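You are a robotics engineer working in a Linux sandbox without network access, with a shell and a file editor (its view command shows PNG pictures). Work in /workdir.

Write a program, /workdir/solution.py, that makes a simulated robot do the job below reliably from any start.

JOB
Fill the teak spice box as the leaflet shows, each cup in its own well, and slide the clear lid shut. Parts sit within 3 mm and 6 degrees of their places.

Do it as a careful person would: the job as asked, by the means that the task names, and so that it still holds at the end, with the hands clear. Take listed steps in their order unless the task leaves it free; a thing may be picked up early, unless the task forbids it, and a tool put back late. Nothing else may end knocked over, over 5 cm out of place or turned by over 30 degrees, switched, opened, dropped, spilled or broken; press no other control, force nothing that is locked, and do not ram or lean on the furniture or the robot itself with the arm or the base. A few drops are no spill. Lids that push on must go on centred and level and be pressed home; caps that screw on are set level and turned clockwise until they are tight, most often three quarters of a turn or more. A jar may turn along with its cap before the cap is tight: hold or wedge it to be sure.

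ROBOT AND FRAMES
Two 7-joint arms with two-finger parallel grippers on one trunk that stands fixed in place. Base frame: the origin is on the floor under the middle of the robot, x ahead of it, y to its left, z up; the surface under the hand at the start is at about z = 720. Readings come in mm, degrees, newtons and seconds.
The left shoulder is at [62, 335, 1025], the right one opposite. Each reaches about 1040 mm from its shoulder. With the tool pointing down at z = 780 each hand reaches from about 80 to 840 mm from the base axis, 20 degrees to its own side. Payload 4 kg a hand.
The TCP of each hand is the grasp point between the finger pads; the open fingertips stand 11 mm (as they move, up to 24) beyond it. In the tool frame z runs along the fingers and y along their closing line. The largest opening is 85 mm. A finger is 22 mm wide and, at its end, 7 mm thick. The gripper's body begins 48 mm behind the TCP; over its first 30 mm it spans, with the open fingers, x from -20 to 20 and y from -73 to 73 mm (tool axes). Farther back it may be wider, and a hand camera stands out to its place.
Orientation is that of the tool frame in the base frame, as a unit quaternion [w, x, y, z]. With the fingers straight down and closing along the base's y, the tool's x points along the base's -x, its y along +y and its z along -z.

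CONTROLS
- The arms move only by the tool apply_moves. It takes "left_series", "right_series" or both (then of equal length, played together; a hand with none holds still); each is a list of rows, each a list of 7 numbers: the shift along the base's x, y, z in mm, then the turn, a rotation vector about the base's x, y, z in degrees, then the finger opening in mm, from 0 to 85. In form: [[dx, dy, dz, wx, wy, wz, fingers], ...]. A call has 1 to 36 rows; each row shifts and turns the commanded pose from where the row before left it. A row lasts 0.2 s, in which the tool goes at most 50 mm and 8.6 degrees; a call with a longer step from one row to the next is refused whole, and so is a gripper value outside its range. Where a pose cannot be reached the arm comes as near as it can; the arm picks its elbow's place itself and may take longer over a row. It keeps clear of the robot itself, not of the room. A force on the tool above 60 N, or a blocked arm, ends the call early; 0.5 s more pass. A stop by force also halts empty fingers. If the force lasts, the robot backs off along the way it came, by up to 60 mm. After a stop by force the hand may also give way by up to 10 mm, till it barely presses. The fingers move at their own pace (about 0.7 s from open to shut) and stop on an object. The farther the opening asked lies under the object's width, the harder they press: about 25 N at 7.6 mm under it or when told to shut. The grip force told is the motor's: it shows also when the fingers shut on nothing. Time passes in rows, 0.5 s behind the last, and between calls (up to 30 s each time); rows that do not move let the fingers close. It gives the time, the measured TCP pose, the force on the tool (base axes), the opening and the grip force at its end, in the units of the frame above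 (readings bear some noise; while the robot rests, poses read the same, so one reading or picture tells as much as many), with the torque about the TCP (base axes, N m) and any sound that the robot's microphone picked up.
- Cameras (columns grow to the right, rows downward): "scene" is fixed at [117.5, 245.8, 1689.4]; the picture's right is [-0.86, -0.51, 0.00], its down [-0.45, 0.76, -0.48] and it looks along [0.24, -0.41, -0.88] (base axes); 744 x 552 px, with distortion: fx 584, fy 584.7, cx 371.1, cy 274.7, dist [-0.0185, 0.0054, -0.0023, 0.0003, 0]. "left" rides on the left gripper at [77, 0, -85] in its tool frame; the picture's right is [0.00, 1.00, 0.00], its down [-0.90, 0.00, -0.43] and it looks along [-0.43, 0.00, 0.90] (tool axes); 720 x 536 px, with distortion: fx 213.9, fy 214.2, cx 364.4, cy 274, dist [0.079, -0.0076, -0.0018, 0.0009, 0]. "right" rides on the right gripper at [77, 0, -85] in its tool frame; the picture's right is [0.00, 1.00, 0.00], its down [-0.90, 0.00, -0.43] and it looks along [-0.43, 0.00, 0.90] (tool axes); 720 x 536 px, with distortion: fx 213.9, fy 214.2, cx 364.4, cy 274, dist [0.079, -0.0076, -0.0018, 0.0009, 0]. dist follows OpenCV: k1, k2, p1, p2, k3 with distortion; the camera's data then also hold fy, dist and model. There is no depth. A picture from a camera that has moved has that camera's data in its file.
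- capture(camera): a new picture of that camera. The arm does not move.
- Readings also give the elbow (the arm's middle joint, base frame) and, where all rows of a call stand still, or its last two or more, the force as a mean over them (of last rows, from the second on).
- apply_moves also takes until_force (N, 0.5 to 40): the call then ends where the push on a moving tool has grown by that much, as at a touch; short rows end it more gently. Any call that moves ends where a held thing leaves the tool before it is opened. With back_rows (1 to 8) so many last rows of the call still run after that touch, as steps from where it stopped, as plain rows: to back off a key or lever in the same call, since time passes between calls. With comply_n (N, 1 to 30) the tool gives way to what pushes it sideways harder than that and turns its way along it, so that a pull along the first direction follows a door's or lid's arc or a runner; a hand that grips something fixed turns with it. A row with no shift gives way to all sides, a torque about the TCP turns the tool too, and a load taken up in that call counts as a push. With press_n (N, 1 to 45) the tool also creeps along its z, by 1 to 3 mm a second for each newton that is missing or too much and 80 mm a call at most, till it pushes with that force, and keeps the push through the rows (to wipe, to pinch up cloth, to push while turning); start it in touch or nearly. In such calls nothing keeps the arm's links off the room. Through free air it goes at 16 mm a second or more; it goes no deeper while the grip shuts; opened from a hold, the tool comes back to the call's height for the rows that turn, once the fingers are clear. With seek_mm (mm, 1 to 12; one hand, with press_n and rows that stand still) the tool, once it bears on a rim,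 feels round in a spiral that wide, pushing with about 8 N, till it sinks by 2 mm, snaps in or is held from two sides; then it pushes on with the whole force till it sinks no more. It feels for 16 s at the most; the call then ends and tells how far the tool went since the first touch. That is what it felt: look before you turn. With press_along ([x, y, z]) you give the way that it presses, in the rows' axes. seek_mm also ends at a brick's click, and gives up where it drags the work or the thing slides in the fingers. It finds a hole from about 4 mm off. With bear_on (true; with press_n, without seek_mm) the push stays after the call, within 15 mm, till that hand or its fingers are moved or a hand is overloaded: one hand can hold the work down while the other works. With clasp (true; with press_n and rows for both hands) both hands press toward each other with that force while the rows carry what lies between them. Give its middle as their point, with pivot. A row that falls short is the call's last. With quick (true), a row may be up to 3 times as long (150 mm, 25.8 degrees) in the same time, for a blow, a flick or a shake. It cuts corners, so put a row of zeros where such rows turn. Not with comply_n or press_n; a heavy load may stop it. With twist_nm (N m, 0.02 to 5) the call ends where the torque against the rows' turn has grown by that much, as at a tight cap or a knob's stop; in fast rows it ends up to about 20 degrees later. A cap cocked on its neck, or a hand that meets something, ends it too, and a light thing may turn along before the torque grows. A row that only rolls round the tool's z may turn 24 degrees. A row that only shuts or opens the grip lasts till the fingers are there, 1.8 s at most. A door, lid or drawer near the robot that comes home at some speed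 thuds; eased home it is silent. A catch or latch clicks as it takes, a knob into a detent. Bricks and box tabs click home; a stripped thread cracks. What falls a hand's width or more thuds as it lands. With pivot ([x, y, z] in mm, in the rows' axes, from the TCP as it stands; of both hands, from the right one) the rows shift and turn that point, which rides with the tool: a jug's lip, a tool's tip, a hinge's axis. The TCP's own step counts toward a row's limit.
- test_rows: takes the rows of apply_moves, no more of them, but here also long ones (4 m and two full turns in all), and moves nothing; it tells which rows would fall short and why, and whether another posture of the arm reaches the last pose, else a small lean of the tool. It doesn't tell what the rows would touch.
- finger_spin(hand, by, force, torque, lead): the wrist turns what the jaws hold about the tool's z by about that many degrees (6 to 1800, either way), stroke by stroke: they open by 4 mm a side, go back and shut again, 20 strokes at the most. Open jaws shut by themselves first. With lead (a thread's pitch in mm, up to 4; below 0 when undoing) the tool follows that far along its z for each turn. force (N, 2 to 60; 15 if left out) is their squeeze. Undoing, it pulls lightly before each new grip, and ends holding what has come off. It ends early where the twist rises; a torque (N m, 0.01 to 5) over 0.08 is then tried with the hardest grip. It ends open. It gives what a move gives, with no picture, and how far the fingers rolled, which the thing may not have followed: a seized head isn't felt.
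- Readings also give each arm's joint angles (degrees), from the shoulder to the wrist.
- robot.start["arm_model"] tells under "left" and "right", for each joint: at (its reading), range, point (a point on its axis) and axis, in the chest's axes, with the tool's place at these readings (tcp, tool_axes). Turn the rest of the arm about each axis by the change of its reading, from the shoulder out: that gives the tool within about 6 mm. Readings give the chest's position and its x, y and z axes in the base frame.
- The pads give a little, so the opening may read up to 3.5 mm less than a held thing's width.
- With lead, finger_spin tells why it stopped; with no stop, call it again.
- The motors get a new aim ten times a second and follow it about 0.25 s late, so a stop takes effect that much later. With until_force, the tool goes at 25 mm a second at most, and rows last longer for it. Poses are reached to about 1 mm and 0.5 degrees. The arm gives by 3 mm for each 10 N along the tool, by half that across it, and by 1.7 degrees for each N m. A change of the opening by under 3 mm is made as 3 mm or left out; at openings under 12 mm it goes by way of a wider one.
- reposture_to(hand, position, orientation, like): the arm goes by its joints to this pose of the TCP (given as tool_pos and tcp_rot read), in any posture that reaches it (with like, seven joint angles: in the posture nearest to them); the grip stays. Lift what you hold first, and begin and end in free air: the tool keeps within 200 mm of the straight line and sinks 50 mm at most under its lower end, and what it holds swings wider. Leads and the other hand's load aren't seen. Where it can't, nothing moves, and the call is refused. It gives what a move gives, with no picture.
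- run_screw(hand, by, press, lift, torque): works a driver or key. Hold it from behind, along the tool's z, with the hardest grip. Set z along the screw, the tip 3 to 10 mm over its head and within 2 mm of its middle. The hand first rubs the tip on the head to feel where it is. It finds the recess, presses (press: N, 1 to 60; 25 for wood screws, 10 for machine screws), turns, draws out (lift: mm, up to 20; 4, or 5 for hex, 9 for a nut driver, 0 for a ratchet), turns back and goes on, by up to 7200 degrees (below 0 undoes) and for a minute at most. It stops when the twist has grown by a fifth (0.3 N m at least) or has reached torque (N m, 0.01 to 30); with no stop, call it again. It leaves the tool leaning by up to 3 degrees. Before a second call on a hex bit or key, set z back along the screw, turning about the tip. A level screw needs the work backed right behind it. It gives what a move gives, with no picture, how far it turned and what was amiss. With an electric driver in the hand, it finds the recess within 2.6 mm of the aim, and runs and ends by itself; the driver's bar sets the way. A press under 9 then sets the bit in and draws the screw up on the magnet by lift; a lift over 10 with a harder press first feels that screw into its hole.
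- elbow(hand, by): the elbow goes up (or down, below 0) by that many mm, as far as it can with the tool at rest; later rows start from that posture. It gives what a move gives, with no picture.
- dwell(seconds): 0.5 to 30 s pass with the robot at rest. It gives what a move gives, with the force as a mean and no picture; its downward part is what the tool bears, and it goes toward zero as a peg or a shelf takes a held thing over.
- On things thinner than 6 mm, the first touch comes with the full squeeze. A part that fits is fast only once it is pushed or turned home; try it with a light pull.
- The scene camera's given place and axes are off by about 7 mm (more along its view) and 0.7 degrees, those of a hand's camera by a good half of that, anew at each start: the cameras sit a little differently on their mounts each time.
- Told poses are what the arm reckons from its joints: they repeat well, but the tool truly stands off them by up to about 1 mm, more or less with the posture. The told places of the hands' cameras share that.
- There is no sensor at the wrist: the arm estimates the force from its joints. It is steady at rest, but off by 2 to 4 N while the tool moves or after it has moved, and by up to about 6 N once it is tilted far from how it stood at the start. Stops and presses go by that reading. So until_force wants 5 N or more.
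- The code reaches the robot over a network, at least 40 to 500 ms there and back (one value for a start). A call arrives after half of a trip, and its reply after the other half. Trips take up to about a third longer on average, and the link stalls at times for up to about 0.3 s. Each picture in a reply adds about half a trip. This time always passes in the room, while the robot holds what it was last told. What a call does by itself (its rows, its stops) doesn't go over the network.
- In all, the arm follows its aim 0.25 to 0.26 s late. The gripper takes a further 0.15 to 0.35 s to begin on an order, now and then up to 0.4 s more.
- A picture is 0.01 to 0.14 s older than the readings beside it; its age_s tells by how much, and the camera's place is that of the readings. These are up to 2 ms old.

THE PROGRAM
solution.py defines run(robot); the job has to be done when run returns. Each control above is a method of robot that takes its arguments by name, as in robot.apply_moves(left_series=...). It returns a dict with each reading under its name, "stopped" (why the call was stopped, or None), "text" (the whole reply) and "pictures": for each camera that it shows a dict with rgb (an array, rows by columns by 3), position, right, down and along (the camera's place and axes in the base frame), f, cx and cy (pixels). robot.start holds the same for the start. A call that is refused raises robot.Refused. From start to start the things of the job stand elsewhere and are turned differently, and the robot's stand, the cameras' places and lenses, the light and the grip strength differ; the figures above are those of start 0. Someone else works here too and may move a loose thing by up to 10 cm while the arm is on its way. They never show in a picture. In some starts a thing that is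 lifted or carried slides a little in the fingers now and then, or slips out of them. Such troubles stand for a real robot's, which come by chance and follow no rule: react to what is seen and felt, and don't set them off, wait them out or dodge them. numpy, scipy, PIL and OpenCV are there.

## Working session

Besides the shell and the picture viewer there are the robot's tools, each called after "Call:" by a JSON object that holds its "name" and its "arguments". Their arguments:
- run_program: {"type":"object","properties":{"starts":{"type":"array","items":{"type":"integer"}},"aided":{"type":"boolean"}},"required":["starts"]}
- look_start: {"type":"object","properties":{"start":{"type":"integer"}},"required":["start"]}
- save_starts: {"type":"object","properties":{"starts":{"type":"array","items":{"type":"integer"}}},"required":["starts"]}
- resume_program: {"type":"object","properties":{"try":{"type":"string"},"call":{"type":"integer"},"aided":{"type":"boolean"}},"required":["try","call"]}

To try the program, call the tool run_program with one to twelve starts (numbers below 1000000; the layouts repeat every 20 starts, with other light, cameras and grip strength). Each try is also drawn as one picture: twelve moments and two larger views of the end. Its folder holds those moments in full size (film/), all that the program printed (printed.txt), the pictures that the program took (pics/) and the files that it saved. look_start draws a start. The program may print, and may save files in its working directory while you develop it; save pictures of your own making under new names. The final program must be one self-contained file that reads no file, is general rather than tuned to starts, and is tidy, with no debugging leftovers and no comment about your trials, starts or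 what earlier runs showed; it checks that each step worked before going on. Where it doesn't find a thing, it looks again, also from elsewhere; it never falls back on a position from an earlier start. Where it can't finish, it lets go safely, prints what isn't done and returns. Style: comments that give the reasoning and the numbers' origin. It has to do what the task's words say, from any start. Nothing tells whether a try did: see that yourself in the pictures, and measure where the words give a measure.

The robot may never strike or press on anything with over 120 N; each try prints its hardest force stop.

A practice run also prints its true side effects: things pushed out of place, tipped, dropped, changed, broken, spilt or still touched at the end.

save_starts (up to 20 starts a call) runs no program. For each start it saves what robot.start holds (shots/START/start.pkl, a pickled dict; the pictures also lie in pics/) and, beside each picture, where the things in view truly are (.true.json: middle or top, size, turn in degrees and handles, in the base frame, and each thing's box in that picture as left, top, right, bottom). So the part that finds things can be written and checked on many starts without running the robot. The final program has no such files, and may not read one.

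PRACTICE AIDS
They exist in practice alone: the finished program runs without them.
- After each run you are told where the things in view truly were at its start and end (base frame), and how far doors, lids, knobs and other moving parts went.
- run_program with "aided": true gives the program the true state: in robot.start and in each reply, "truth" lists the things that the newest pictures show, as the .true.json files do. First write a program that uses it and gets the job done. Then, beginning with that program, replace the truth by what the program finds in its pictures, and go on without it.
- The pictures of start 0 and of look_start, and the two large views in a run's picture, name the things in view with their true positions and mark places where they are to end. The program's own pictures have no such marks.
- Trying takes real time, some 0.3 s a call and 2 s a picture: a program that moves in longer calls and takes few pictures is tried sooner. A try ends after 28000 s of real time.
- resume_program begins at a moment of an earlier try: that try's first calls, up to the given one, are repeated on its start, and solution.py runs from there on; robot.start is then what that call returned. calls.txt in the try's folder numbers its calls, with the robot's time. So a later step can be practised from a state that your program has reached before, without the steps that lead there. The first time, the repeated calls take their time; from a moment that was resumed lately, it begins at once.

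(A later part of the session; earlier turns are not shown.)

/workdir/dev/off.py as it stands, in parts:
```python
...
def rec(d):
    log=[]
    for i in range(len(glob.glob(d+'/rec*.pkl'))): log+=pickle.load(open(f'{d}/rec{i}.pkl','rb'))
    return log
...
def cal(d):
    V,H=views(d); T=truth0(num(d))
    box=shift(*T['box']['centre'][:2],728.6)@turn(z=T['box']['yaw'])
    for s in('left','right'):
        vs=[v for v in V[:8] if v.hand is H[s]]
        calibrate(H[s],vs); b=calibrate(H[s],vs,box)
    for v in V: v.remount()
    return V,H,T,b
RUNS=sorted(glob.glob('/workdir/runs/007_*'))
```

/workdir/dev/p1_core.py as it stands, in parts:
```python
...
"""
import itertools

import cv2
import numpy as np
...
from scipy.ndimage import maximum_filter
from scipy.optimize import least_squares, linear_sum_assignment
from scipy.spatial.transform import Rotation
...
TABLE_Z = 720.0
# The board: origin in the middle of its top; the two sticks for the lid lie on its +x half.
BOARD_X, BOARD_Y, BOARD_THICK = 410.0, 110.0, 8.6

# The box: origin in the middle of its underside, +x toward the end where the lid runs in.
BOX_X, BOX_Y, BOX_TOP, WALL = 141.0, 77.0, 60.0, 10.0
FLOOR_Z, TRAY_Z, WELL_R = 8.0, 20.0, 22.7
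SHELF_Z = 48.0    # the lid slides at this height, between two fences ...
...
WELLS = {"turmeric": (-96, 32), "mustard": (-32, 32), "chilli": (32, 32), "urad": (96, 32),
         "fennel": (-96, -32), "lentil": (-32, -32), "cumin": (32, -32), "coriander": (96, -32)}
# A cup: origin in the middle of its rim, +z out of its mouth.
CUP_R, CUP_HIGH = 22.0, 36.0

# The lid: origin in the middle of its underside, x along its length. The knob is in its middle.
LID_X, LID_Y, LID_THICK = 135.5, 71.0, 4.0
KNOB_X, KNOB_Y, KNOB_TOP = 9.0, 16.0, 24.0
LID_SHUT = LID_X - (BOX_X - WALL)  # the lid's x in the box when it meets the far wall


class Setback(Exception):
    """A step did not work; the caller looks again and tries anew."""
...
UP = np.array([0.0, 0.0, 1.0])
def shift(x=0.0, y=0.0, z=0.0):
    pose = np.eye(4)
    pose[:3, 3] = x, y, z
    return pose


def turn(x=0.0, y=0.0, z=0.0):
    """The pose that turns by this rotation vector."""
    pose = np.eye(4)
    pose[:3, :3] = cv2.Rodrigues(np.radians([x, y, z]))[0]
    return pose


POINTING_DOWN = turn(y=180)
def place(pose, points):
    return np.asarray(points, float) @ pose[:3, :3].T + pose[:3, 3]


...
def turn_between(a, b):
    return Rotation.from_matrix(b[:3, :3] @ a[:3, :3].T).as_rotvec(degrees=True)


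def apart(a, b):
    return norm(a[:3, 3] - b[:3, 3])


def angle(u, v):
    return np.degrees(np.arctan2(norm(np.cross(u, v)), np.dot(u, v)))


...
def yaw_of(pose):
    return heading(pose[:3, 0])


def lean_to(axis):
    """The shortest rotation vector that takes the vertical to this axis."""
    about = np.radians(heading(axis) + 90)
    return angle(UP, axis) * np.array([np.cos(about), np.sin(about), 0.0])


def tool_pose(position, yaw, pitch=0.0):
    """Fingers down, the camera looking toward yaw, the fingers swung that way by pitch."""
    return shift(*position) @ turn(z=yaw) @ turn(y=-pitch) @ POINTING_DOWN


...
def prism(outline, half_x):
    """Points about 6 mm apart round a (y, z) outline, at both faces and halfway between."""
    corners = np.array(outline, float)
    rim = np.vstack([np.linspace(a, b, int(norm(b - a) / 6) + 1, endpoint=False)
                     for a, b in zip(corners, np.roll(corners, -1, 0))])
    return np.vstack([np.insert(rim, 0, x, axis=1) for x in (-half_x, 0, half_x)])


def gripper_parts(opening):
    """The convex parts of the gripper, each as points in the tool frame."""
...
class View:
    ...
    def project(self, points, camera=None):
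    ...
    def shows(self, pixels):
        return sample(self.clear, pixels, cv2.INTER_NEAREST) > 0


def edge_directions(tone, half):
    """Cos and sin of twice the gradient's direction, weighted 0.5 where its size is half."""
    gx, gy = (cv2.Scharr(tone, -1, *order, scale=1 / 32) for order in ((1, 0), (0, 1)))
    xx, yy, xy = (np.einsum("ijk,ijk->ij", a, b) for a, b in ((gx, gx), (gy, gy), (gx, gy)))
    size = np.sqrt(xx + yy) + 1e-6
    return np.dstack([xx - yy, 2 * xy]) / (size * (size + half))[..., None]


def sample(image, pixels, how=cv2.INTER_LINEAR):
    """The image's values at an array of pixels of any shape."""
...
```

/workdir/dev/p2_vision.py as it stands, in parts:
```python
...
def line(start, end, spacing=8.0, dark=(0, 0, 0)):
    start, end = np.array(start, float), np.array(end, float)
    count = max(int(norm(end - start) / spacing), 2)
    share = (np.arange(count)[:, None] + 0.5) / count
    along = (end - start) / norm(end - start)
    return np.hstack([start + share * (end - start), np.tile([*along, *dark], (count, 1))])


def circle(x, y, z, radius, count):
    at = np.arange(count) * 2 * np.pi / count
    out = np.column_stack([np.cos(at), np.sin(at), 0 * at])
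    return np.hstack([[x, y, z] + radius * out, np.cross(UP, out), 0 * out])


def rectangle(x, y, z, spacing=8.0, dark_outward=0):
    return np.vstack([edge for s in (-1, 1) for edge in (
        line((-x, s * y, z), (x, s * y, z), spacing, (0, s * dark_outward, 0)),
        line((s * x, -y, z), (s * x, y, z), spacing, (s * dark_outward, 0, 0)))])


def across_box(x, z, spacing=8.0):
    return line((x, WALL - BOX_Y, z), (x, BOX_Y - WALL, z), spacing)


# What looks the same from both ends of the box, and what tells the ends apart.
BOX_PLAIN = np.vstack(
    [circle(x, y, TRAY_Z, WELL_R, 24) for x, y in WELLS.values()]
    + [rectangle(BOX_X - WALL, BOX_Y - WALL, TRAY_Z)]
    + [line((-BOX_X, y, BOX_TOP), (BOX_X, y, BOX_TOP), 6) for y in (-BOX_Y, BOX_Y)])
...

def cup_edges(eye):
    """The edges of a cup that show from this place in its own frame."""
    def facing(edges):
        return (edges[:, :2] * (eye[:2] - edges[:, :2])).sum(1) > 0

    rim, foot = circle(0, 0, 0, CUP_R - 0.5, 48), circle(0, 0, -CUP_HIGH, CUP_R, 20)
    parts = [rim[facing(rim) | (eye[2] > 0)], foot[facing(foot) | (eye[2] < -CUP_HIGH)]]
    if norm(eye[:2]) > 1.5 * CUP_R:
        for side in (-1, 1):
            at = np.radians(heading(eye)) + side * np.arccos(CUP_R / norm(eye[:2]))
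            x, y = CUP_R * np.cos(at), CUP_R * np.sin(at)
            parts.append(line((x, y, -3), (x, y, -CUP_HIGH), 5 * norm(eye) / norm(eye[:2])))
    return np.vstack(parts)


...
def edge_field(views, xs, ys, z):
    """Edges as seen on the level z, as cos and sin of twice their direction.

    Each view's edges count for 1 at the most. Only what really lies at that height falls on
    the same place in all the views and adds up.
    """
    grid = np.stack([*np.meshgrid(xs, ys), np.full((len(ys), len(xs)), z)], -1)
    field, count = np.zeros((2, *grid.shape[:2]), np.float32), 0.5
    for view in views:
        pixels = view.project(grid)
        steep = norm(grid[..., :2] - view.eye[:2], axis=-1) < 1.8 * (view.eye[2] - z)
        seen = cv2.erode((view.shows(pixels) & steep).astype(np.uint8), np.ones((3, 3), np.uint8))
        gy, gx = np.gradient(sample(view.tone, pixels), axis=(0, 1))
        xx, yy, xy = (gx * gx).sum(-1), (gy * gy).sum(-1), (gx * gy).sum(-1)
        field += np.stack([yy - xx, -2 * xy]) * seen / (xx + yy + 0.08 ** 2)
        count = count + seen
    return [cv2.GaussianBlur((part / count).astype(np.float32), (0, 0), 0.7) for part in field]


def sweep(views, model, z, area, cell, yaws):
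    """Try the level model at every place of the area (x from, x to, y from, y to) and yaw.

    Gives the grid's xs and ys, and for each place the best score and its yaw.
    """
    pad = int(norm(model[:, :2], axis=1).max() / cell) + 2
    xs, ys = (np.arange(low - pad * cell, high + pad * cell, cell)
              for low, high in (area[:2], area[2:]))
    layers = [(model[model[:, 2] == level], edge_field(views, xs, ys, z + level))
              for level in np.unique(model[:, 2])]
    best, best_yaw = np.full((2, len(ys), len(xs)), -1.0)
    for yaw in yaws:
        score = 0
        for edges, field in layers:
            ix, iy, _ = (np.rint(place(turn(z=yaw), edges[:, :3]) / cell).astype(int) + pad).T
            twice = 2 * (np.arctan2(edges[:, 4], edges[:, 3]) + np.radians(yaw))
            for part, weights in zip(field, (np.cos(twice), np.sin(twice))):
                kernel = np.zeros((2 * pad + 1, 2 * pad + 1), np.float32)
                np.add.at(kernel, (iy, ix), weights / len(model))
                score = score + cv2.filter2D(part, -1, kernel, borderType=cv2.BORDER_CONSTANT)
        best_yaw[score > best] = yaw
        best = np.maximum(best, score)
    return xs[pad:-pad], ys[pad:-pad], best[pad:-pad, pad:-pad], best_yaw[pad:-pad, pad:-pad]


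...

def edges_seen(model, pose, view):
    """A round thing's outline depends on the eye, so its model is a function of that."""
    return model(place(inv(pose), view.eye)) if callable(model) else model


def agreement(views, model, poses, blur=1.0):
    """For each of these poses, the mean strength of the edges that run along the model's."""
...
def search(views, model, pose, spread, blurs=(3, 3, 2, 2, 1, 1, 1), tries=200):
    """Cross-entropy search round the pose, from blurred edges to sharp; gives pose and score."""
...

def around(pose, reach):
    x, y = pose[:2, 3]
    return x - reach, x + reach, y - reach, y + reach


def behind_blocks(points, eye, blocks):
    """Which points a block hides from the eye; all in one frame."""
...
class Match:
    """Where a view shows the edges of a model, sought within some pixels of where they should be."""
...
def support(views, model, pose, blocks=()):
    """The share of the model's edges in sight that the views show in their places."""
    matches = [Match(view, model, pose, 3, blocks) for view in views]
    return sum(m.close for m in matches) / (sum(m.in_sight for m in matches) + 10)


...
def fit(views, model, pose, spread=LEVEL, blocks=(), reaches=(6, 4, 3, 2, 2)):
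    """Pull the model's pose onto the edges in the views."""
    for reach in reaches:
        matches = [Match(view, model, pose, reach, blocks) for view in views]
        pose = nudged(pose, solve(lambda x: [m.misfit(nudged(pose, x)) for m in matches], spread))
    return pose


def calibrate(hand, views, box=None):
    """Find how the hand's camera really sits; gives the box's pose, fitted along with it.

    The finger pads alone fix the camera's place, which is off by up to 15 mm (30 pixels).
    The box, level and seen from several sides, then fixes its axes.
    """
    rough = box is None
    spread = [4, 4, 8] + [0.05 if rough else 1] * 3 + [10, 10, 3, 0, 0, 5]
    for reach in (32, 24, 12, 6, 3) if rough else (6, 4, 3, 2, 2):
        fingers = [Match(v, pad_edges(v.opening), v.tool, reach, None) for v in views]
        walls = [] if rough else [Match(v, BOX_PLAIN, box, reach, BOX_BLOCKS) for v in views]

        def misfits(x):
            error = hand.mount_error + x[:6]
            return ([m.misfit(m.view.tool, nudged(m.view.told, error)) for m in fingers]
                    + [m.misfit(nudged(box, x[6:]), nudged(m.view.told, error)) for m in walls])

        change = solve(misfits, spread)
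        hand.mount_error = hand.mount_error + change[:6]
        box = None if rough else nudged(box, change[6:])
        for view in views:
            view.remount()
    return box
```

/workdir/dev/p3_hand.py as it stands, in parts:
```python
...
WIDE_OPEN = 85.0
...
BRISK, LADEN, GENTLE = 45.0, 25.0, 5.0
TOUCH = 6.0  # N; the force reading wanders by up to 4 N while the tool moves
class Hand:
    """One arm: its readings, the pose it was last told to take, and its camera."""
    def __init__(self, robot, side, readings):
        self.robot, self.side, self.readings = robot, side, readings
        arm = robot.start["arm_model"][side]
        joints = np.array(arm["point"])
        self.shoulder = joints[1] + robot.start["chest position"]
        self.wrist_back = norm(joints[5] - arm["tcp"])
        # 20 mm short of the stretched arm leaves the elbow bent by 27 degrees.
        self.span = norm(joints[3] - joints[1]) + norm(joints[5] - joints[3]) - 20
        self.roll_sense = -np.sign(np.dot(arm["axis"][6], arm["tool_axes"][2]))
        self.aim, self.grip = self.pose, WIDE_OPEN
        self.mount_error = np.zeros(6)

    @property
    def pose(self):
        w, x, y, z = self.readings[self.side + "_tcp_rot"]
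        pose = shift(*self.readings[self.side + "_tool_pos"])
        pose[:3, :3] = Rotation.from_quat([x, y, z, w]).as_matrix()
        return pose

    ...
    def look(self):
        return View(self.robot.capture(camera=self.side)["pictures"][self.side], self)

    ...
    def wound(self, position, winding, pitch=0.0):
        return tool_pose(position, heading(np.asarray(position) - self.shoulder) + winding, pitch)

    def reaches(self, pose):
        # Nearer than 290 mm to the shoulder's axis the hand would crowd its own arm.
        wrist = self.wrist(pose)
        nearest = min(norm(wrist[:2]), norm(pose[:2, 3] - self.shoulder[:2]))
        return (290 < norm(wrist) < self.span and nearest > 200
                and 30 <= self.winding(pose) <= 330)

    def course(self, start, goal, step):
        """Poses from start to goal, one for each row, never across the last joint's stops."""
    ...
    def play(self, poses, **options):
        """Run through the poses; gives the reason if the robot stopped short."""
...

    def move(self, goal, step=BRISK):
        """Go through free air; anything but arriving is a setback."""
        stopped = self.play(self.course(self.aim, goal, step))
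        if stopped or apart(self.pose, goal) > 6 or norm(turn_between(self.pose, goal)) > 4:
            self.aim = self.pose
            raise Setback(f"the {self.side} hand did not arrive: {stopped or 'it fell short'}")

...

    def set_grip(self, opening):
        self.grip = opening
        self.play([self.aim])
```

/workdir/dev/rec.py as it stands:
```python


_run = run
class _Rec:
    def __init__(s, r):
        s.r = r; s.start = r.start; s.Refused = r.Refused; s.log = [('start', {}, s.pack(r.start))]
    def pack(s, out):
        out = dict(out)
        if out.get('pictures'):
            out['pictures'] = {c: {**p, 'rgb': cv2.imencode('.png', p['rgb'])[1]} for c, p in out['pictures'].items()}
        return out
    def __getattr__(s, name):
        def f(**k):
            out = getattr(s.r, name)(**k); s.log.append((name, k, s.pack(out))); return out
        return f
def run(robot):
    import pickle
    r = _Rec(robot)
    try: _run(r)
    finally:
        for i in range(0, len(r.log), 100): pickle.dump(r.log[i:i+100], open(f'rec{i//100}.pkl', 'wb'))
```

View /workdir/shots/15/pics/000_scene.png

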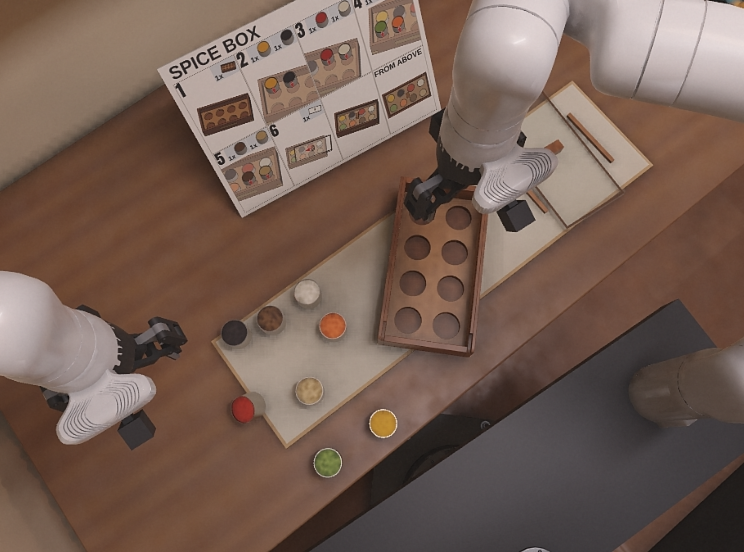

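```bash
cd /workdir/dev; python3 - <<'E'
s=open('p1_core.py').read()
s=s.replace('''BOARD_X, BOARD_Y, BOARD_THICK = 410.0, 110.0, 8.6
''','''BOARD_X, BOARD_Y, BOARD_Z = 410.0, 110.0, TABLE_Z + 8.6
STICKS_X = (191.0, 353.0)

# The leaflet, an A3 sheet on a stand: origin in the middle of its foot, +y toward its back.
LEAFLET_X, LEAFLET_HIGH, LEAFLET_LEAN = 210.0, 297.0, 27.0
''')
s=s.replace('''CUP_R, CUP_HIGH = 22.0, 36.0
''','''CUP_R, CUP_HIGH = 22.0, 36.0

# Each spice against the white board, in logarithms: brightness, red over green, green over blue.
COLOURS = {"turmeric": (-0.22, 0.15, 0.59), "mustard": (-0.91, 0.05, -0.05),
           "chilli": (-0.60, 0.73, 0.05), "urad": (0.05, 0.00, 0.00),
           "fennel": (-0.32, -0.12, 0.39), "lentil": (-0.27, 0.36, 0.30),
           "cumin": (-0.62, 0.21, 0.15), "coriander": (-0.11, 0.07, 0.17)}
''')
open('p1_core.py','w').write(s)

s=open('p2_vision.py').read()
a=s.index('# What looks the same'); b=s.index('def cup_edges')
s=s[:a]+'''# What tells the ends of the box apart, and the rest of what shows even with the lid on.
BOX_ENDS = np.vstack([across_box(-BOX_X, BOX_TOP, 4), across_box(WALL - BOX_X, BOX_TOP),
                      across_box(BOX_X, SHELF_Z, 4), across_box(BOX_X - WALL, SHELF_Z)])
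BOX_SIDES = np.vstack([line((-BOX_X, y, BOX_TOP), (BOX_X, y, BOX_TOP), 6) for y in (-BOX_Y, BOX_Y)])
BOX_BLOCKS = np.array([  # low and high corners of the tray and the four walls
    [(-BOX_X, -BOX_Y, 0), (BOX_X, BOX_Y, TRAY_Z)],
    [(-BOX_X, -BOX_Y, 0), (WALL - BOX_X, BOX_Y, BOX_TOP)],
    [(BOX_X - WALL, -BOX_Y, 0), (BOX_X, BOX_Y, SHELF_Z)],
    [(-BOX_X, -BOX_Y, 0), (BOX_X, WALL - BOX_Y, BOX_TOP)],
    [(-BOX_X, BOX_Y - WALL, 0), (BOX_X, BOX_Y, BOX_TOP)]])

BOARD_EDGES = rectangle(BOARD_X - 5, BOARD_Y - 5, 0, 12, 1)  # the white face, in a wooden border

# Of the clear lid only the knob shows, and a brown frame, 4 mm wide, that is printed on it.
LID_FRAME = rectangle(131.5, 64, 4.5)
LID_EDGES = np.vstack([rectangle(133.5, 66, 4.5, 9, -1), rectangle(129.5, 62, 4.5, 9, 1),
                       rectangle(KNOB_X, KNOB_Y, KNOB_TOP, 4)])

LEAFLET_FACE = turn(x=-LEAFLET_LEAN)
LEAFLET_FOOT = line((-LEAFLET_X, 0, 0), (LEAFLET_X, 0, 0))
LEAFLET_EDGES = np.vstack([LEAFLET_FOOT] + [
    line((x, 0, 0), place(LEAFLET_FACE, (x, 0, LEAFLET_HIGH))) for x in (-LEAFLET_X, LEAFLET_X)])

RIM_R = CUP_R - 0.5  # the middle of the cup's thin wall


def box_edges(filled):
    """The box with cups in these wells and nothing in the others."""
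    rings = [circle(x, y, FLOOR_Z + CUP_HIGH, RIM_R, 16) if name in filled
             else circle(x, y, TRAY_Z, WELL_R, 24) for name, (x, y) in WELLS.items()]
    return np.vstack([*rings, rectangle(BOX_X - WALL, BOX_Y - WALL, TRAY_Z), BOX_SIDES, BOX_ENDS])


def box_blocks(rims):
    """What hides the box's edges: its own parts, and cups with their rims at these places."""
    return [*BOX_BLOCKS, *(np.add(rim, [(-CUP_R, -CUP_R, -CUP_HIGH), (CUP_R, CUP_R, 0)])
                           for rim in rims)]


'''+s[b:]
s=s.replace("circle(0, 0, 0, CUP_R - 0.5, 48)","circle(0, 0, 0, RIM_R, 48)")
s=s.replace('''        gy, gx = np.gradient(sample(view.tone, pixels), axis=(0, 1))
        xx, yy, xy = (gx * gx).sum(-1), (gy * gy).sum(-1), (gx * gy).sum(-1)
        field += np.stack([yy - xx, -2 * xy]) * seen / (xx + yy + 0.08 ** 2)
        count = count + seen
    return [cv2.GaussianBlur((part / count).astype(np.float32), (0, 0), 0.7) for part in field]
''','''        field = field - edge_directions(sample(view.tone, pixels), 0.06) * seen[..., None]
        count = count + seen[..., None]
    return cv2.split(cv2.GaussianBlur((field / count).astype(np.float32), (0, 0), 0.7))
''').replace("field, count = np.zeros((2, *grid.shape[:2]), np.float32), 0.5","field, count = 0, 0.5")
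a=s.index('def sweep'); b=s.index('def edges_seen')
s=s[:a]+'''def sweep(views, model, z, area, cell, yaws=(0,), count=1):
    """The best few poses of a level model, tried all over the area (x from, to, y from, to)."""
    pad = int(norm(model[:, :2], axis=1).max() / cell) + 2
    xs, ys = (np.arange(low - pad * cell, high + pad * cell, cell)
              for low, high in (area[:2], area[2:]))
    layers = [(model[model[:, 2] == level], edge_field(views, xs, ys, z + level))
              for level in np.unique(model[:, 2])]
    best, best_yaw = np.full((2, len(ys), len(xs)), -1.0)
    for yaw in yaws:
        score = 0
        for edges, field in layers:
            ix, iy, _ = (np.rint(place(turn(z=yaw), edges[:, :3]) / cell).astype(int) + pad).T
            twice = 2 * (np.arctan2(edges[:, 4], edges[:, 3]) + np.radians(yaw))
            for part, weights in zip(field, (np.cos(twice), np.sin(twice))):
                kernel = np.zeros((2 * pad + 1, 2 * pad + 1), np.float32)
                np.add.at(kernel, (iy, ix), weights / len(model))
                score = score + cv2.filter2D(part, -1, kernel, borderType=cv2.BORDER_CONSTANT)
        best_yaw[score > best] = yaw
        best = np.maximum(best, score)
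    peaks = np.argwhere((best == maximum_filter(best, int(30 / cell)))[pad:-pad, pad:-pad]) + pad
    peaks = sorted(map(tuple, peaks), key=lambda peak: -best[peak])[:count]
    return [shift(xs[ix], ys[iy], z) @ turn(z=best_yaw[iy, ix]) for iy, ix in peaks]


'''+s[b:]
s=s.replace('''def around(pose, reach):
    x, y = pose[:2, 3]
    return x - reach, x + reach, y - reach, y + reach
''','''def best_of(views, model, guesses, spread):
    """The pose and score of the guess that ends best when each is followed up."""
    return max((search(views, model, guess, spread) for guess in guesses), key=lambda end: end[1])
''')
s=s.replace("Match(v, BOX_PLAIN, box, reach, BOX_BLOCKS)","Match(v, box_edges(()), box, reach, BOX_BLOCKS)")
open('p2_vision.py','w').write(s)
E
git -C /workdir status >/dev/null 2>&1; mv p3_hand.py p4_hand.py
cat > p3_scene.py <<'E'
# ---------------------------------------------------------------------------- room to move

def block(pose, low, high, is_round=False):
    """A solid between two corners in the pose's frame: a cuboid, or the upright drum in it."""
    low, high = np.array(low, float), np.array(high, float)
    return inv(pose @ shift(*(low + high) / 2)), (high - low)[is_round:] / 2, is_round


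def drum(pose, radius, low, high):
    return block(pose, (-radius, -radius, low), (radius, radius, high), True)


def gap(points, solids):
    """The least distance from the points to the solids; below 0 inside one."""
    least = np.inf
    for into, half, is_round in solids:
        x, y, z = abs(into[:3, :3] @ points.T + into[:3, 3:])
        over = np.array([np.hypot(x, y), z] if is_round else [x, y, z]) - half[:, None]
        least = min(least, (norm(np.maximum(over, 0), axis=0) + np.minimum(over.max(0), 0)).min())
    return least


def hand_points(opening):
    """The gripper, its camera, the wrist and the housing on it, as points in the tool frame."""
    camera = prism([(-23, -72), (23, -72), (23, -118), (-23, -118)], 27) + [82, 0, 0]
    housing = prism([(-52, -140), (52, -140), (52, -190), (-52, -190)], 25)[::2] + [65, 0, 0]
    wrist = [circle(0, 0, z, 48, 16)[:, :3] for z in range(-100, -360, -40)]
    return np.vstack([*gripper_parts(opening), camera, housing, *wrist])


CUP_POINTS = np.vstack([circle(0, 0, z, CUP_R, 20) for z in (0, -CUP_HIGH / 2, -CUP_HIGH)])[:, :3]
LID_POINTS = np.vstack([rectangle(LID_X * k, LID_Y * k, 0) for k in (1, 0.7, 0.35)])[:, :3]
BOX_POINTS = np.vstack([rectangle(BOX_X, BOX_Y, z) for z in range(4, 61, 8)])[:, :3]

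# The robot's own deck and the columns that its arms and its mast stand on.
ROBOT_SOLIDS = [block(shift(), (-200, -450, 0), (160, 450, 745)),
                *(drum(shift(x, y), 60, 0, 1200) for x, y in ((62, 335), (62, -335), (-60, 0)))]


# ---------------------------------------------------------------------------- what is where

WORK_AREA = (170, 740, -760, 460)  # the part of the table that the arms reach
SEEN = 0.36  # a thing's edges agree with its model by 0.45 to 0.7, chance ones by under 0.3


class Scene:
    """Where the things were last seen."""

    def __init__(self):
        self.board = self.leaflet = self.box = self.lid = None
        self.cups = {}    # the loose cups
        self.filled = []  # the wells that hold their cups

    def well(self, name):
        """The pose of a cup that stands on the floor of its well."""
        return self.box @ shift(*WELLS[name], FLOOR_Z + CUP_HIGH)

    def ground(self, position):
        x, y, _ = abs(place(inv(self.board), position))
        return BOARD_Z if x < BOARD_X and y < BOARD_Y else TABLE_Z

    def solids(self, *without):
        parts = {
            "robot": ROBOT_SOLIDS,
            "ground": [block(shift(), (160, -1500, 0), (1500, 1500, TABLE_Z)),
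                       block(self.board, (-BOARD_X, -BOARD_Y, -50), (BOARD_X, BOARD_Y, 0))],
            "sticks": [block(self.board, (x - 4, -58, 0), (x + 4, 58, 8)) for x in STICKS_X],
            "leaflet": [block(self.leaflet @ LEAFLET_FACE, (-LEAFLET_X - 5, -5, -200),
                              (LEAFLET_X + 5, 200, LEAFLET_HIGH + 5))],
            "box": [block(self.box, *corners) for corners in BOX_BLOCKS]}
        if self.lid is not None:
            parts["lid"] = [block(self.lid, (-LID_X, -LID_Y, 0), (LID_X, LID_Y, LID_THICK)),
                            block(self.lid, (-KNOB_X, -KNOB_Y, 0), (KNOB_X, KNOB_Y, KNOB_TOP))]
        for name, cup in [*self.cups.items(), *((name, self.well(name)) for name in self.filled)]:
            parts[name] = [drum(cup, CUP_R, -CUP_HIGH, 0)]
        return [solid for name in parts if name not in without for solid in parts[name]]

    def find_box(self, views):
        model = box_edges(self.filled)
        guesses = sweep(views, model, BOARD_Z, WORK_AREA, 4, np.arange(0, 360, 2.5))
        box, score = best_of(views, model, guesses, (3, 3, 0, 0, 0, 1.5))
        if score < SEEN - 0.1:  # the walls hide a good part of the inner edges
            raise Setback("the box is not to be seen")
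        self.box = max((box, box @ turn(z=180)),
                       key=lambda pose: agreement(views, BOX_ENDS, pose[None])[0])

    def refit_box(self, views, held_cup=None):
        """Measure the box again where it stood; a setback if it has gone from there."""
        rims = [(*WELLS[name], FLOOR_Z + CUP_HIGH) for name in self.filled]
        if held_cup is not None:
            rims.append((inv(self.box) @ held_cup)[:3, 3])
        model, blocks = box_edges(self.filled), box_blocks(rims)
        before = shift(*self.box[:2, 3], BOARD_Z) @ turn(z=yaw_of(self.box))
        guesses = before, search(views, model, before, (4, 4, 0, 0, 0, 1.5))[0]
        fits = [fit(views, model, guess, (5, 5, 0.3, 0, 0, 2), blocks) for guess in guesses]
        shares = [support(views, model, box, blocks) for box in fits]
        LOG('box support', shares, (inv(before) @ fits[np.argmax(shares)])[:3, 3], yaw_of(inv(before) @ fits[np.argmax(shares)]))
        if max(shares) < 0.5:
            raise Setback("the box is not where it was")
        self.box = fits[np.argmax(shares)]

    def find_board(self, views):
        # It lies across the table, with its sticks at the right, where the lid is.
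        guesses = sweep(views, BOARD_EDGES, BOARD_Z, WORK_AREA, 5, np.arange(-135, -45, 1.0), 3)
        board, score = best_of(views, BOARD_EDGES, guesses, (6, 3, 0, 0, 0, 0.5))
        LOG('board', score)
        if score < SEEN - 0.1:  # the box and the cups hide a good part of its border
            raise Setback("the board is not to be seen")
        self.board = fit(views, BOARD_EDGES, board, (5, 5, 0, 0, 0, 1))

    def find_leaflet(self, views):
        # It stands behind the work and faces the robot.
        guesses = sweep(views, LEAFLET_FOOT, TABLE_Z, (520, 900, -600, 300), 4,
                        np.arange(-135, -45, 1.5), 10)
        leaflet, score = best_of(views, LEAFLET_EDGES, guesses, (30, 3, 0, 0, 0, 1))
        LOG('leaflet', score)
        if score < SEEN:
            raise Setback("the leaflet is not to be seen")
        self.leaflet = leaflet

    def find_lid(self, views):
        """It lies on the sticks, often with one end down on the table, or else on the box."""
        guesses = [guess for z in (BOARD_Z + 5, BOARD_Z + SHELF_Z + 5) for guess in
                   sweep(views, LID_FRAME, z, WORK_AREA, 4, np.arange(0, 180, 2.5), 6)]
        lid, score = best_of(views, LID_EDGES, guesses, (5, 5, 5, 3, 3, 2))
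        LOG('lid', score, lid[:3, 3], yaw_of(lid))
        self.lid = lid if score > SEEN else None

    def refit_lid(self, views, guess, spread=(3, 3, 3, 2, 2, 1)):
        lid, score = search(views, LID_EDGES, guess, spread)
        lid = fit(views, LID_EDGES, lid, spread)
        LOG('lid refit', score, support(views, LID_EDGES, lid), (inv(guess) @ lid)[:3, 3], turn_between(guess, lid))
        if support(views, LID_EDGES, lid) < 0.45:
            raise Setback("the lid is not where it should be")
        return lid

    def white(self, view):
        """The tone of the board's face in this view: the lighter half of what shows there."""
        spots = np.mgrid[-395:400:10, -95:100:10, 0:1].reshape(3, -1).T
        pixels = view.project(place(self.board, spots))
        eye, spots = place(inv(self.box), view.eye), place(inv(self.box) @ self.board, spots)
        tones = sample(view.tone, pixels)
        tones = tones[view.shows(pixels) & ~behind_blocks(spots + 3 * UP, eye, BOX_BLOCKS)]
        if len(tones) < 40:
            return None
        return np.median(tones[tones[:, 2] >= np.median(tones[:, 2])], axis=0)

    def spice_in(self, views, cup):
        """The spice whose colour is nearest to what is in the cup, and how far off that is.

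        Light and shade move a colour by about 1 on this scale; two spices differ by 3 or more.
        """
        spice = place(cup, np.vstack([circle(0, 0, -2.5, r, 16)[:, :3] for r in (5, 10, 14)]))
        tones = []
        for view in views:
            pixels, white = view.project(spice), self.white(view)
            steep = angle(cup[:3, 2], view.eye - cup[:3, 3]) < 65
            if steep and white is not None and view.shows(pixels).all():
                tones.append(np.median(sample(view.tone, pixels), axis=0) - white)
        if not tones:
            return None, np.inf
        red, green, blue = np.median(tones, axis=0)
        known = np.array(list(COLOURS.values()))
        scale = np.array([0.15, 0.04, 0.04]) + 0.15 * abs(known)
        off = norm(([(red + green + blue) / 3, red - green, green - blue] - known) / scale, axis=1)
        return list(COLOURS)[off.argmin()], off.min()

    def views_onto(self, views, position):
        """The views that look steeply enough onto a place to tell what is there."""
        local = place(inv(self.box), [position])
        return [view for view in views
                if angle(UP, view.eye - position) < 55 and view.shows(view.project(position))
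                and not behind_blocks(local, place(inv(self.box), view.eye), BOX_BLOCKS[1:])[0]]

    def could_be_cup(self, cup):
        """Wells and the leaflet's printed cups have round edges too, but no room for a body."""
        floor = block(self.box, (-BOX_X, -BOX_Y, -50), (BOX_X, BOX_Y, FLOOR_Z))
        solids = [floor, *self.solids("box", "lid", *WELLS)]
        return gap(place(cup, CUP_POINTS), solids) > -9

    def in_well(self, name, cup):
        """A cup that has not gone in stands 12 mm higher, or leans on the well's edge."""
        x, y, z = (inv(self.well(name)) @ cup)[:3, 3]
        return np.hypot(x, y) < 3 and abs(z) < 4 and angle(UP, cup[:3, 2]) < 8

    def find_cups(self, views):
        """Rims at the heights of the table, the board, the wells and the tray, told by colour."""
        levels = np.array([TABLE_Z, BOARD_Z, BOARD_Z + FLOOR_Z, BOARD_Z + TRAY_Z]) + CUP_HIGH
        found = {}
        for z in levels:
            for guess in sweep(views, circle(0, 0, 0, RIM_R, 48), z, WORK_AREA, 2, count=28):
                near = self.views_onto(views, guess[:3, 3])
                if len(near) < 2:
                    continue
                cup, score = search(near, cup_edges, guess, (4, 4, 4, 12, 12, 0))
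                if score < SEEN or not self.could_be_cup(cup):
                    continue
                name, off = self.spice_in(near, cup)
                if off < 3 and score - off / 20 > found.get(name, (0,))[0]:
                    found[name] = score - off / 20, cup
        LOG('cups', {n: (round(float(s), 2), place(c, [0, 0, -18]).round().tolist(), round(angle(UP, c[:3, 2]))) for n, (s, c) in found.items()})
        self.filled = [name for name, (_, cup) in found.items() if self.in_well(name, cup)]
        self.cups = {name: cup for name, (_, cup) in found.items() if name not in self.filled}


E
cat > p5_job.py <<'E'
# ---------------------------------------------------------------------------- planning

# Openings for a cup: coming down round it, the same in tight places, holding it, letting go.
ROUND_CUP, CLOSE_ROUND_CUP, HOLD_CUP, OFF_CUP = 58.0, 51.0, 34.0, 49.0
ROUND_KNOB = 44.0
LOOK_HEIGHT = 105.0  # over a grasp, for the first of the two looks at a thing


def cup_hold(pitch):
    """The tool's pose in a cup's frame. The pads cover the top 18 mm, so that they end 6 mm
    over the tray when the cup is in its well; a pitched hand turns about their middle."""
    return shift(z=-9 - abs(pitch) / 10) @ turn(y=-pitch) @ shift(z=13) @ POINTING_DOWN


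def lid_hold(side):
    """The tool's pose in the lid's frame. The fingers close along the lid, so that they push it
    squarely and the camera sees all of it; their tips end 4 mm over it."""
    return tool_pose((0, 0, KNOB_TOP + 8), 90 * side)


def stances(hand, cup, hold, opening, solids):
    """The ways round a cup that the hand can stand in, each as a cost and the cup's frame."""
    points = hand_points(opening)
    solids = [*solids, hand.other_parked]
    for spin in range(0, 360, 15):
        frame = cup @ turn(z=spin)
        tool = frame @ hold
        if hand.reaches(tool) and hand.reaches(shift(z=LOOK_HEIGHT) @ tool):
            way_in = np.vstack([place(shift(*up * way_out(cup)) @ tool, points) for up in (0, 15, 35)])
            room = gap(way_in, solids)
            if room > 0.5:  # 6 mm is all that the tips have over the tray anyway
                yield 12 / min(room, 8) + abs(hand.winding(tool) - 180) / 150, frame


def way_out(cup):
    """The fingers come and go along a standing cup's axis, and from above for a lying one."""
    return cup[:3, 2] if cup[2, 2] > 0.75 else UP


def plan_carry(scene, hands, name, goal, pitches):
    """The cheapest way for one hand to take the cup to the goal; None if there is none."""
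    solids, best = scene.solids(name), None
    for opening, pitch, hand in itertools.product((ROUND_CUP, CLOSE_ROUND_CUP), pitches, hands):
        # A pitch, a change of hands and a narrow opening are each taken only for good reason.
        price = abs(pitch) / 5 + hands.index(hand) + (ROUND_CUP - opening) / 2
        if best and best.cost < price + 4:
            continue
        hold = cup_hold(pitch)
        picks = list(stances(hand, scene.cups[name], hold, opening, solids))
        puts = list(stances(hand, goal, hold, OFF_CUP, solids)) if picks else []
        for (pick_cost, pick), (put_cost, put) in itertools.product(picks, puts):
            swing = abs(hand.winding(put @ hold) - hand.winding(pick @ hold))
            cost = price + pick_cost + put_cost + swing / 150
            if best is None or cost < best.cost:
                best = Carry(cost, hand, hold, opening, pick, inv(goal) @ put)
    return best


Carry = namedtuple("Carry", "cost hand hold opening pick spin")


def free_spots(scene, hands, name, near):
    """Level places where both hands could get at the cup, the nearest first."""
    solids, spots = scene.solids(name, "ground"), []
    for x, y in itertools.product(range(290, 600, 20), range(-500, 300, 20)):
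        spot = shift(x, y, scene.ground((x, y, 0)) + CUP_HIGH)
        foot = place(spot, circle(0, 0, 0, CUP_R + 10, 8)[:, :3])
        if (len({scene.ground(point) for point in foot}) == 1
                and all(hand.reaches(hand.wound(spot[:3, 3] + 130 * UP, 180)) for hand in hands)):
            room = gap(place(spot, CUP_POINTS), solids)
            if room > 15:
                spots.append((apart(spot, near) - 5 * min(room, 60), spot))
    return [spot for _, spot in sorted(spots, key=lambda entry: entry[0])]


# ---------------------------------------------------------------------------- the job

class Job:
    def __init__(self, robot):
        self.robot, self.scene = robot, Scene()
        readings = dict(robot.start)
        self.left, self.right = Hand(robot, "left", readings), Hand(robot, "right", readings)
        self.hands = [self.right, self.left]  # the one at work comes first
        self.surveys = 0

    # ------------------------------------------------------------------------ getting about

    def call_on(self, hand):
        """One hand works at a time; the other waits beside its shoulder."""
        other = self.left if hand is self.right else self.right
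        self.hands = [hand, other]
        if apart(other.aim, shift(*other.parking)) > 10:
            other.rise_to(900)
            other.move(other.wound(other.parking, np.clip(other.winding(other.aim), 60, 300)))

    def travel(self, hand, goal, load=None, name=None):
        """Up, across and down, no higher than it takes to pass everything by 12 mm."""
        points = hand_points(hand.opening if name else hand.grip)
        if name:
            points = np.vstack([points, load])
        solids, step = self.scene.solids(name), LADEN if name else BRISK
        lowest = min(hand.aim[2, 3], goal[2, 3])
        for z in lowest + np.array([0, 10, 20, 30, 40, 50, 60, 80, 100, 130, 170, 220]):
            start, end = (shift(z=max(z - pose[2, 3], 0)) @ pose for pose in (hand.aim, goal))
            if all(gap(place(pose, points), solids) > 12 for pose in hand.course(start, end, 20)):
                return hand.move(start, end, goal, step=step)
        raise Setback(f"the {hand.side} hand has no free way")

    # ------------------------------------------------------------------------ looking

    def look_round(self):
        """Pictures of the whole table, each time from other places and other sides."""
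        x, turned = [(430, 0), (380, 60), (480, -40), (330, 20)][self.surveys % 4]
        self.surveys += 1
        views = []
        tours = {self.left: [(230, 980, 70), (30, 930, 130)],
                 self.right: [(60, 950, 250), (-140, 930, 190), (-300, 930, 130), (-500, 980, 200)]}
        for hand, tour in tours.items():
            self.call_on(hand)
            hand.rise_to(900)
            hand.grip = WIDE_OPEN
            for y, z, winding in tour:
                hand.move(hand.wound((x, y, z), winding + turned, -10))
                views.append(hand.look())
        return views

    def survey(self):
        """Find everything anew. The first time, the empty box also calibrates the cameras."""
        scene, first = self.scene, self.scene.leaflet is None
        views = self.look_round()
        own = {hand: [view for view in views if view.hand is hand] for hand in self.hands}
        if first:
            for hand in own:
                calibrate(hand, own[hand])
        scene.find_box(views)
        if first:
            for hand in own:
                calibrate(hand, own[hand], scene.box)
                LOG('mount', hand.side, hand.mount_error)
        scene.refit_box(views)
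        scene.find_board(views)
        scene.find_leaflet(views)
        scene.find_lid(views)
        scene.find_cups(views)

    def refit_cup(self, views, guess):
        cup, score = search(views, cup_edges, guess, (2, 2, 2, 4, 4, 0))
        LOG('cup refit', score, agreement(views[-1:], cup_edges, cup[None])[0], cup[:3, 3] - guess[:3, 3], angle(UP, cup[:3, 2]))
        if agreement(views[-1:], cup_edges, cup[None])[0] < SEEN - 0.06 or apart(cup, guess) > 8:
            raise Setback("the cup is not where it was")
        # One that stands on a level surface is known better from that than from its outline.
        level = turn(*-lean_to(cup[:3, 2])) @ cup
        level[:3, 3] = *cup[:2, 3], self.scene.ground(cup[:3, 3]) + CUP_HIGH
        if angle(UP, cup[:3, 2]) < 7 and apart(cup, level) < 4:
            cup, _ = search(views, cup_edges, level, (2, 2, 0, 0, 0, 0))
        return cup

    def cup_in_hand(self, view, hold):
        """Measure the hold again. Between the flat pads the cup can only slide and pitch."""
        if abs(view.opening - 2 * CUP_R) > 5:
            raise Setback("the cup has left the fingers")
        expected = view.tool @ inv(hold)
        # One picture tells distance badly, so a slide has to fit clearly better to be believed.
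        kept, score = search([view], cup_edges, expected, (1.5, 0, 0, 0, 2, 0))
        slid, slid_score = search([view], cup_edges, expected, (5, 0, 5, 0, 10, 0), tries=400)
        LOG('in hand', score, (inv(expected) @ kept)[:3, 3], turn_between(shift(), inv(expected) @ kept)[1], '|', slid_score, (inv(expected) @ slid)[:3, 3], turn_between(shift(), inv(expected) @ slid)[1])
        return inv(slid if slid_score > score + 0.04 else kept) @ view.tool

    # ------------------------------------------------------------------------ the cups

    def pick_cup(self, name, carry):
        hand, cup = carry.hand, carry.pick
        self.call_on(hand)
        hand.grip = carry.opening
        self.travel(hand, shift(z=LOOK_HEIGHT) @ cup @ carry.hold)
        views = [hand.look()]
        cup = self.refit_cup(views, cup)
        LOG('colour', self.scene.spice_in(views, cup))
        hand.move(shift(*35 * way_out(cup)) @ cup @ carry.hold, step=LADEN)
        views.append(hand.look())
        cup = self.refit_cup(views, cup)
        if hand.feel(shift(*22 * way_out(cup)) @ cup @ carry.hold, cup @ carry.hold):
            raise Setback("a finger met something on its way down")
        hand.set_grip(HOLD_CUP)
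        if abs(hand.opening - 2 * CUP_R) > 4:
            raise Setback("the fingers did not close on the cup")
        hold = inv(cup) @ hand.pose
        hand.move(shift(*12 * way_out(cup)) @ hand.aim, step=GENTLE)
        # Closing has centred the cup between the pads and laid it flat against them.
        return shift(hold[0, 3], 0, hold[2, 3]) @ shift(*-carry.hold[:3, 3]) @ carry.hold

    def put_in_well(self, name, carry, hold):
        hand, scene = carry.hand, self.scene

        def over_well(height):
            return shift(z=height) @ scene.well(name) @ carry.spin @ hold

        depth = TRAY_Z - FLOOR_Z
        self.travel(hand, over_well(BOX_TOP - FLOOR_Z + 5), place(inv(hold), CUP_POINTS), name)
        for attempt in range(4):
            view = hand.look()
            hold = self.cup_in_hand(view, hold)
            scene.refit_box([view], view.tool @ inv(hold))
            if attempt and scene.in_well(name, view.tool @ inv(hold)):
                break
            height = (inv(over_well(0)) @ hand.pose)[:3, 3] @ hold[2, :3]
            hand.move(over_well(max(height, depth + 5)), step=GENTLE)
            hand.feel(over_well(-2))
            height = hand.pose[2, 3] - over_well(0)[2, 3]
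            LOG('touch at', height, hand.force)
            if 3 < height < depth + 4:
                hand.play([hand.aim] * 3, press_n=8, seek_mm=4)
                hand.aim = hand.pose
                height = hand.pose[2, 3] - over_well(0)[2, 3]
                LOG('after seek', height, (inv(over_well(0)) @ hand.pose)[:3, 3], hand.force, hand.readings['stopped'])
            if height < 2 and abs(hand.opening - 2 * CUP_R) < 4:
                break
        else:
            raise Setback("the cup does not go into its well")
        hand.set_grip(OFF_CUP)
        hand.move(shift(z=45) @ hand.aim, step=2 * GENTLE)
        view = hand.look()
        cup, score = search([view], cup_rim, scene.well(name), (2, 2, 0, 0, 0, 0))
        LOG('seated?', score, (inv(scene.well(name)) @ cup)[:3, 3])
        if score < SEEN or not scene.in_well(name, cup):
            raise Setback("the cup is not down in its well")
        scene.filled.append(name)
        del scene.cups[name]

    def put_down(self, name, hand, spot, hold):
        """Stand the cup on a free spot."""
        self.travel(hand, shift(z=20) @ spot @ hold, place(inv(hold), CUP_POINTS), name)
        hold = self.cup_in_hand(hand.look(), hold)
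        hand.feel(shift(z=12) @ spot @ hold, shift(z=-5) @ spot @ hold)
        hand.set_grip(ROUND_CUP)
        hand.move(shift(z=45) @ hand.aim, step=2 * GENTLE)
        self.scene.cups[name] = spot

    def advance_cup(self, name):
        """Take the cup to its well, or else to a spot from where that can be done."""
        scene = self.scene
        if name not in scene.cups:
            raise Setback("the cup is not to be seen")
        carry = plan_carry(scene, self.hands, name, scene.well(name), (0, -10, 10, -20, 20))
        if carry:
            LOG('plan', name, carry.hand.side, carry.cost, carry.opening, angle(UP, -carry.hold[:3, 2]), yaw_of(carry.spin))
            return self.put_in_well(name, carry, self.pick_cup(name, carry))
        for spot in free_spots(scene, self.hands, name, scene.cups[name])[:15:5]:
            carry = plan_carry(scene, self.hands, name, spot, (0, -20, 20, -45, 45, -60, 60))
            if carry:
                LOG('relay', name, carry.hand.side, carry.cost, carry.opening, angle(UP, -carry.hold[:3, 2]), spot[:3, 3])
                return self.put_down(name, carry.hand, spot @ carry.spin, self.pick_cup(name, carry))
        raise Setback("no hand can get at the cup")

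    # ------------------------------------------------------------------------ all of it

    def work(self):
        self.survey()
        for name in WELLS:
            for attempt in range(4):
                if name in self.scene.filled: break
                try:
                    self.advance_cup(name)
                except Setback as why:
                    print(name, why)
                    h = self.hands[0]; h.look(); h.set_grip(max(h.grip, 50)); h.rise_to(900)
                    self.survey()
        self.call_on(self.right); self.travel(self.right, self.right.wound(self.scene.box[:3,3] + 170*UP, 180)); self.right.look()


def cup_rim(eye):
    return circle(0, 0, 0, RIM_R, 48)


def run(robot):
    Job(robot).work()
E
python3 - <<'E'
s=open('/workdir/dev/p1_core.py').read()
s=s.replace("import itertools\n","import itertools\nfrom collections import namedtuple\n").replace(", linear_sum_assignment","")
open('/workdir/dev/p1_core.py','w').write(s)
s=open('/workdir/dev/p4_hand.py').read()
s=s.replace('''        self.mount_error = np.zeros(6)
''','''        self.mount_error = np.zeros(6)
        outward = np.sign(self.shoulder[1])
        self.parking = (290, 460 * outward, 1000)
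        self.other_parked = drum(shift(290, -460 * outward), 130, 970, 1500)
''')
a=s.index('    def move(self'); b=s.index('    def set_grip')
s=s[:a]+'''    def route(self, goals, step):
        """A row at rest after each goal lets the arm, which lags by a row, catch up there."""
        legs = zip([self.aim, *goals], goals)
        return [pose for start, goal in legs for pose in self.course(start, goal, step) + [goal]
                if goal is goals[-1] or not np.allclose(start, goal)]

    def move(self, *goals, step=BRISK):
        """Go through free air; anything but arriving is a setback."""
        stopped, goal = self.play(self.route(goals, step)), goals[-1]
        if stopped or apart(self.pose, goal) > 6 or norm(turn_between(self.pose, goal)) > 4:
            self.aim = self.pose
            raise Setback(f"the {self.side} hand did not arrive: {stopped or 'it fell short'}")

    def rise_to(self, z):
        if self.aim[2, 3] < z - 1:
            self.move(shift(z=z - self.aim[2, 3]) @ self.aim, step=LADEN)

    def feel(self, *goals, force=TOUCH):
        """Go slowly and stop at a touch; tells whether there was one."""
        return self.play(self.route(goals, GENTLE), until_force=force) is not None

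'''+s[b:]
open('/workdir/dev/p4_hand.py','w').write(s)
s=open('/workdir/dev/rec.py').read()
s='''
def LOG(*a):
    def f(x):
        if isinstance(x, (float, np.floating)): return f'{x:.2f}'
        if isinstance(x, np.ndarray): return np.array2string(x, precision=1, suppress_small=True)
        if isinstance(x, (list, tuple)): return '(' + ' '.join(f(y) for y in x) + ')'
        return str(x)
    _LOGF.write(f'[{len(_R[0].log)-1 if _R else 0}] ' + ' '.join(f(x) for x in a) + '\\n'); _LOGF.flush()
_R = []
'''+s.replace("    r = _Rec(robot)\n","    global _LOGF\n    _LOGF = open('log.txt', 'w')\n    r = _Rec(robot); _R[:] = [r]\n")
open('/workdir/dev/rec.py','w').write(s)
s=open('/workdir/dev/off.py').read()
s+='''
exec(open('/workdir/dev/rec.py').read().split('_R = []')[0]); _R=[]; _LOGF=sys.stdout
'''
open('/workdir/dev/off.py','w').write(s)
E
cat > mk.sh <<'E'
#!/bin/bash
cd /workdir/dev; cat p[0-9]_*.py rec.py > ../solution.py; python3 -m py_compile ../solution.py && wc -l ../solution.py
E
chmod +x mk.sh; ./mk.sh
cat > t12.py <<'E'
from off import *
for d in RUNS:
    V,H,T,b=cal(d); S=Scene(); vs=V[2:8]; print(d,T['lid']['centre'],T['lid']['yaw'],T['box']['yaw']); ts=[time.time()]
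    for f in(S.find_box,S.refit_box,S.find_board,S.find_leaflet,S.find_lid,S.find_cups): f(vs); ts.append(time.time())
    print(yaw_of(S.box),np.diff(ts))
    hands=[H['right'],H['left']]
    for n in WELLS:
        if n not in S.cups: print('missing',n); continue
        t=time.time(); c=plan_carry(S,hands,n,S.well(n),(0,-10,10,-20,20))
        if c: LOG('plan',n,c.hand.side,c.cost,c.opening,angle(UP,-c.hold[:3,2]),yaw_of(c.spin),time.time()-t)
        else: print('no plan',n)
        S.filled.append(n); del S.cups[n]
E
python3 t12.py
```

```text
1149 ../solution.py
/workdir/runs/007_start23 [543.0, -459.0, 748.0] -42.0 -85.0
[0] box support (0.84 0.84) [-0.1 -0.2  0.1] -0.07
[0] board 0.50
[0] leaflet 0.61
[0] lid 0.49 [ 541.  -459.7  736.6] 138.32
[0] cups {'urad': (0.61, [607.0, -18.0, 736.0], 4), 'lentil': (0.62, [284.0, -60.0, 738.0], 2), 'cumin': (0.58, [266.0, 200.0, 738.0], 3), 'chilli': (0.63, [500.0, 109.0, 746.0], 2), 'turmeric': (0.59, [395.0, 49.0, 746.0], 3), 'fennel': (0.54, [373.0, 196.0, 744.0], 0), 'coriander': (0.49, [428.0, 133.0, 746.0], 2), 'mustard': (0.49, [506.0, 229.0, 747.0], 28)}
-85.40198114226604 [2.88 0.71 1.42 1.27 2.66 3.95]
[0] plan turmeric right 6.57 58.00 0.00 -45.00 0.21
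[0] plan mustard left 5.25 58.00 0.00 -120.00 0.07
[0] plan chilli right 4.17 58.00 0.00 -60.00 0.06
[0] plan urad right 6.87 58.00 0.00 -45.00 0.18
[0] plan fennel right 6.52 58.00 0.00 -45.00 0.22
[0] plan lentil right 4.06 58.00 0.00 -60.00 0.07
[0] plan cumin right 4.13 58.00 0.00 -60.00 0.07
[0] plan coriander right 6.86 58.00 0.00 -45.00 0.19
/workdir/runs/007_start26 [326.0, -488.0, 746.0] -9.0 -93.0
[0] box support (0.81 0.81) [ 0.  -0.1 -0.1] -0.01
[0] board 0.51
[0] leaflet 0.64
[0] lid 0.47 [ 326.3 -486.5  734.8] 170.87
[0] cups {'lentil': (0.63, [221.0, -122.0, 737.0], 2), 'urad': (0.65, [528.0, -303.0, 736.0], 4), 'chilli': (0.68, [403.0, 72.0, 745.0], 3), 'turmeric': (0.61, [305.0, 15.0, 746.0], 11), 'fennel': (0.59, [297.0, 89.0, 745.0], 5), 'cumin': (0.6, [470.0, 92.0, 746.0], 1), 'coriander': (0.46, [392.0, 135.0, 745.0], 5), 'mustard': (0.53, [471.0, 181.0, 744.0], 28)}
-92.46821084817223 [2.79 0.68 1.32 1.32 2.75 4.32]
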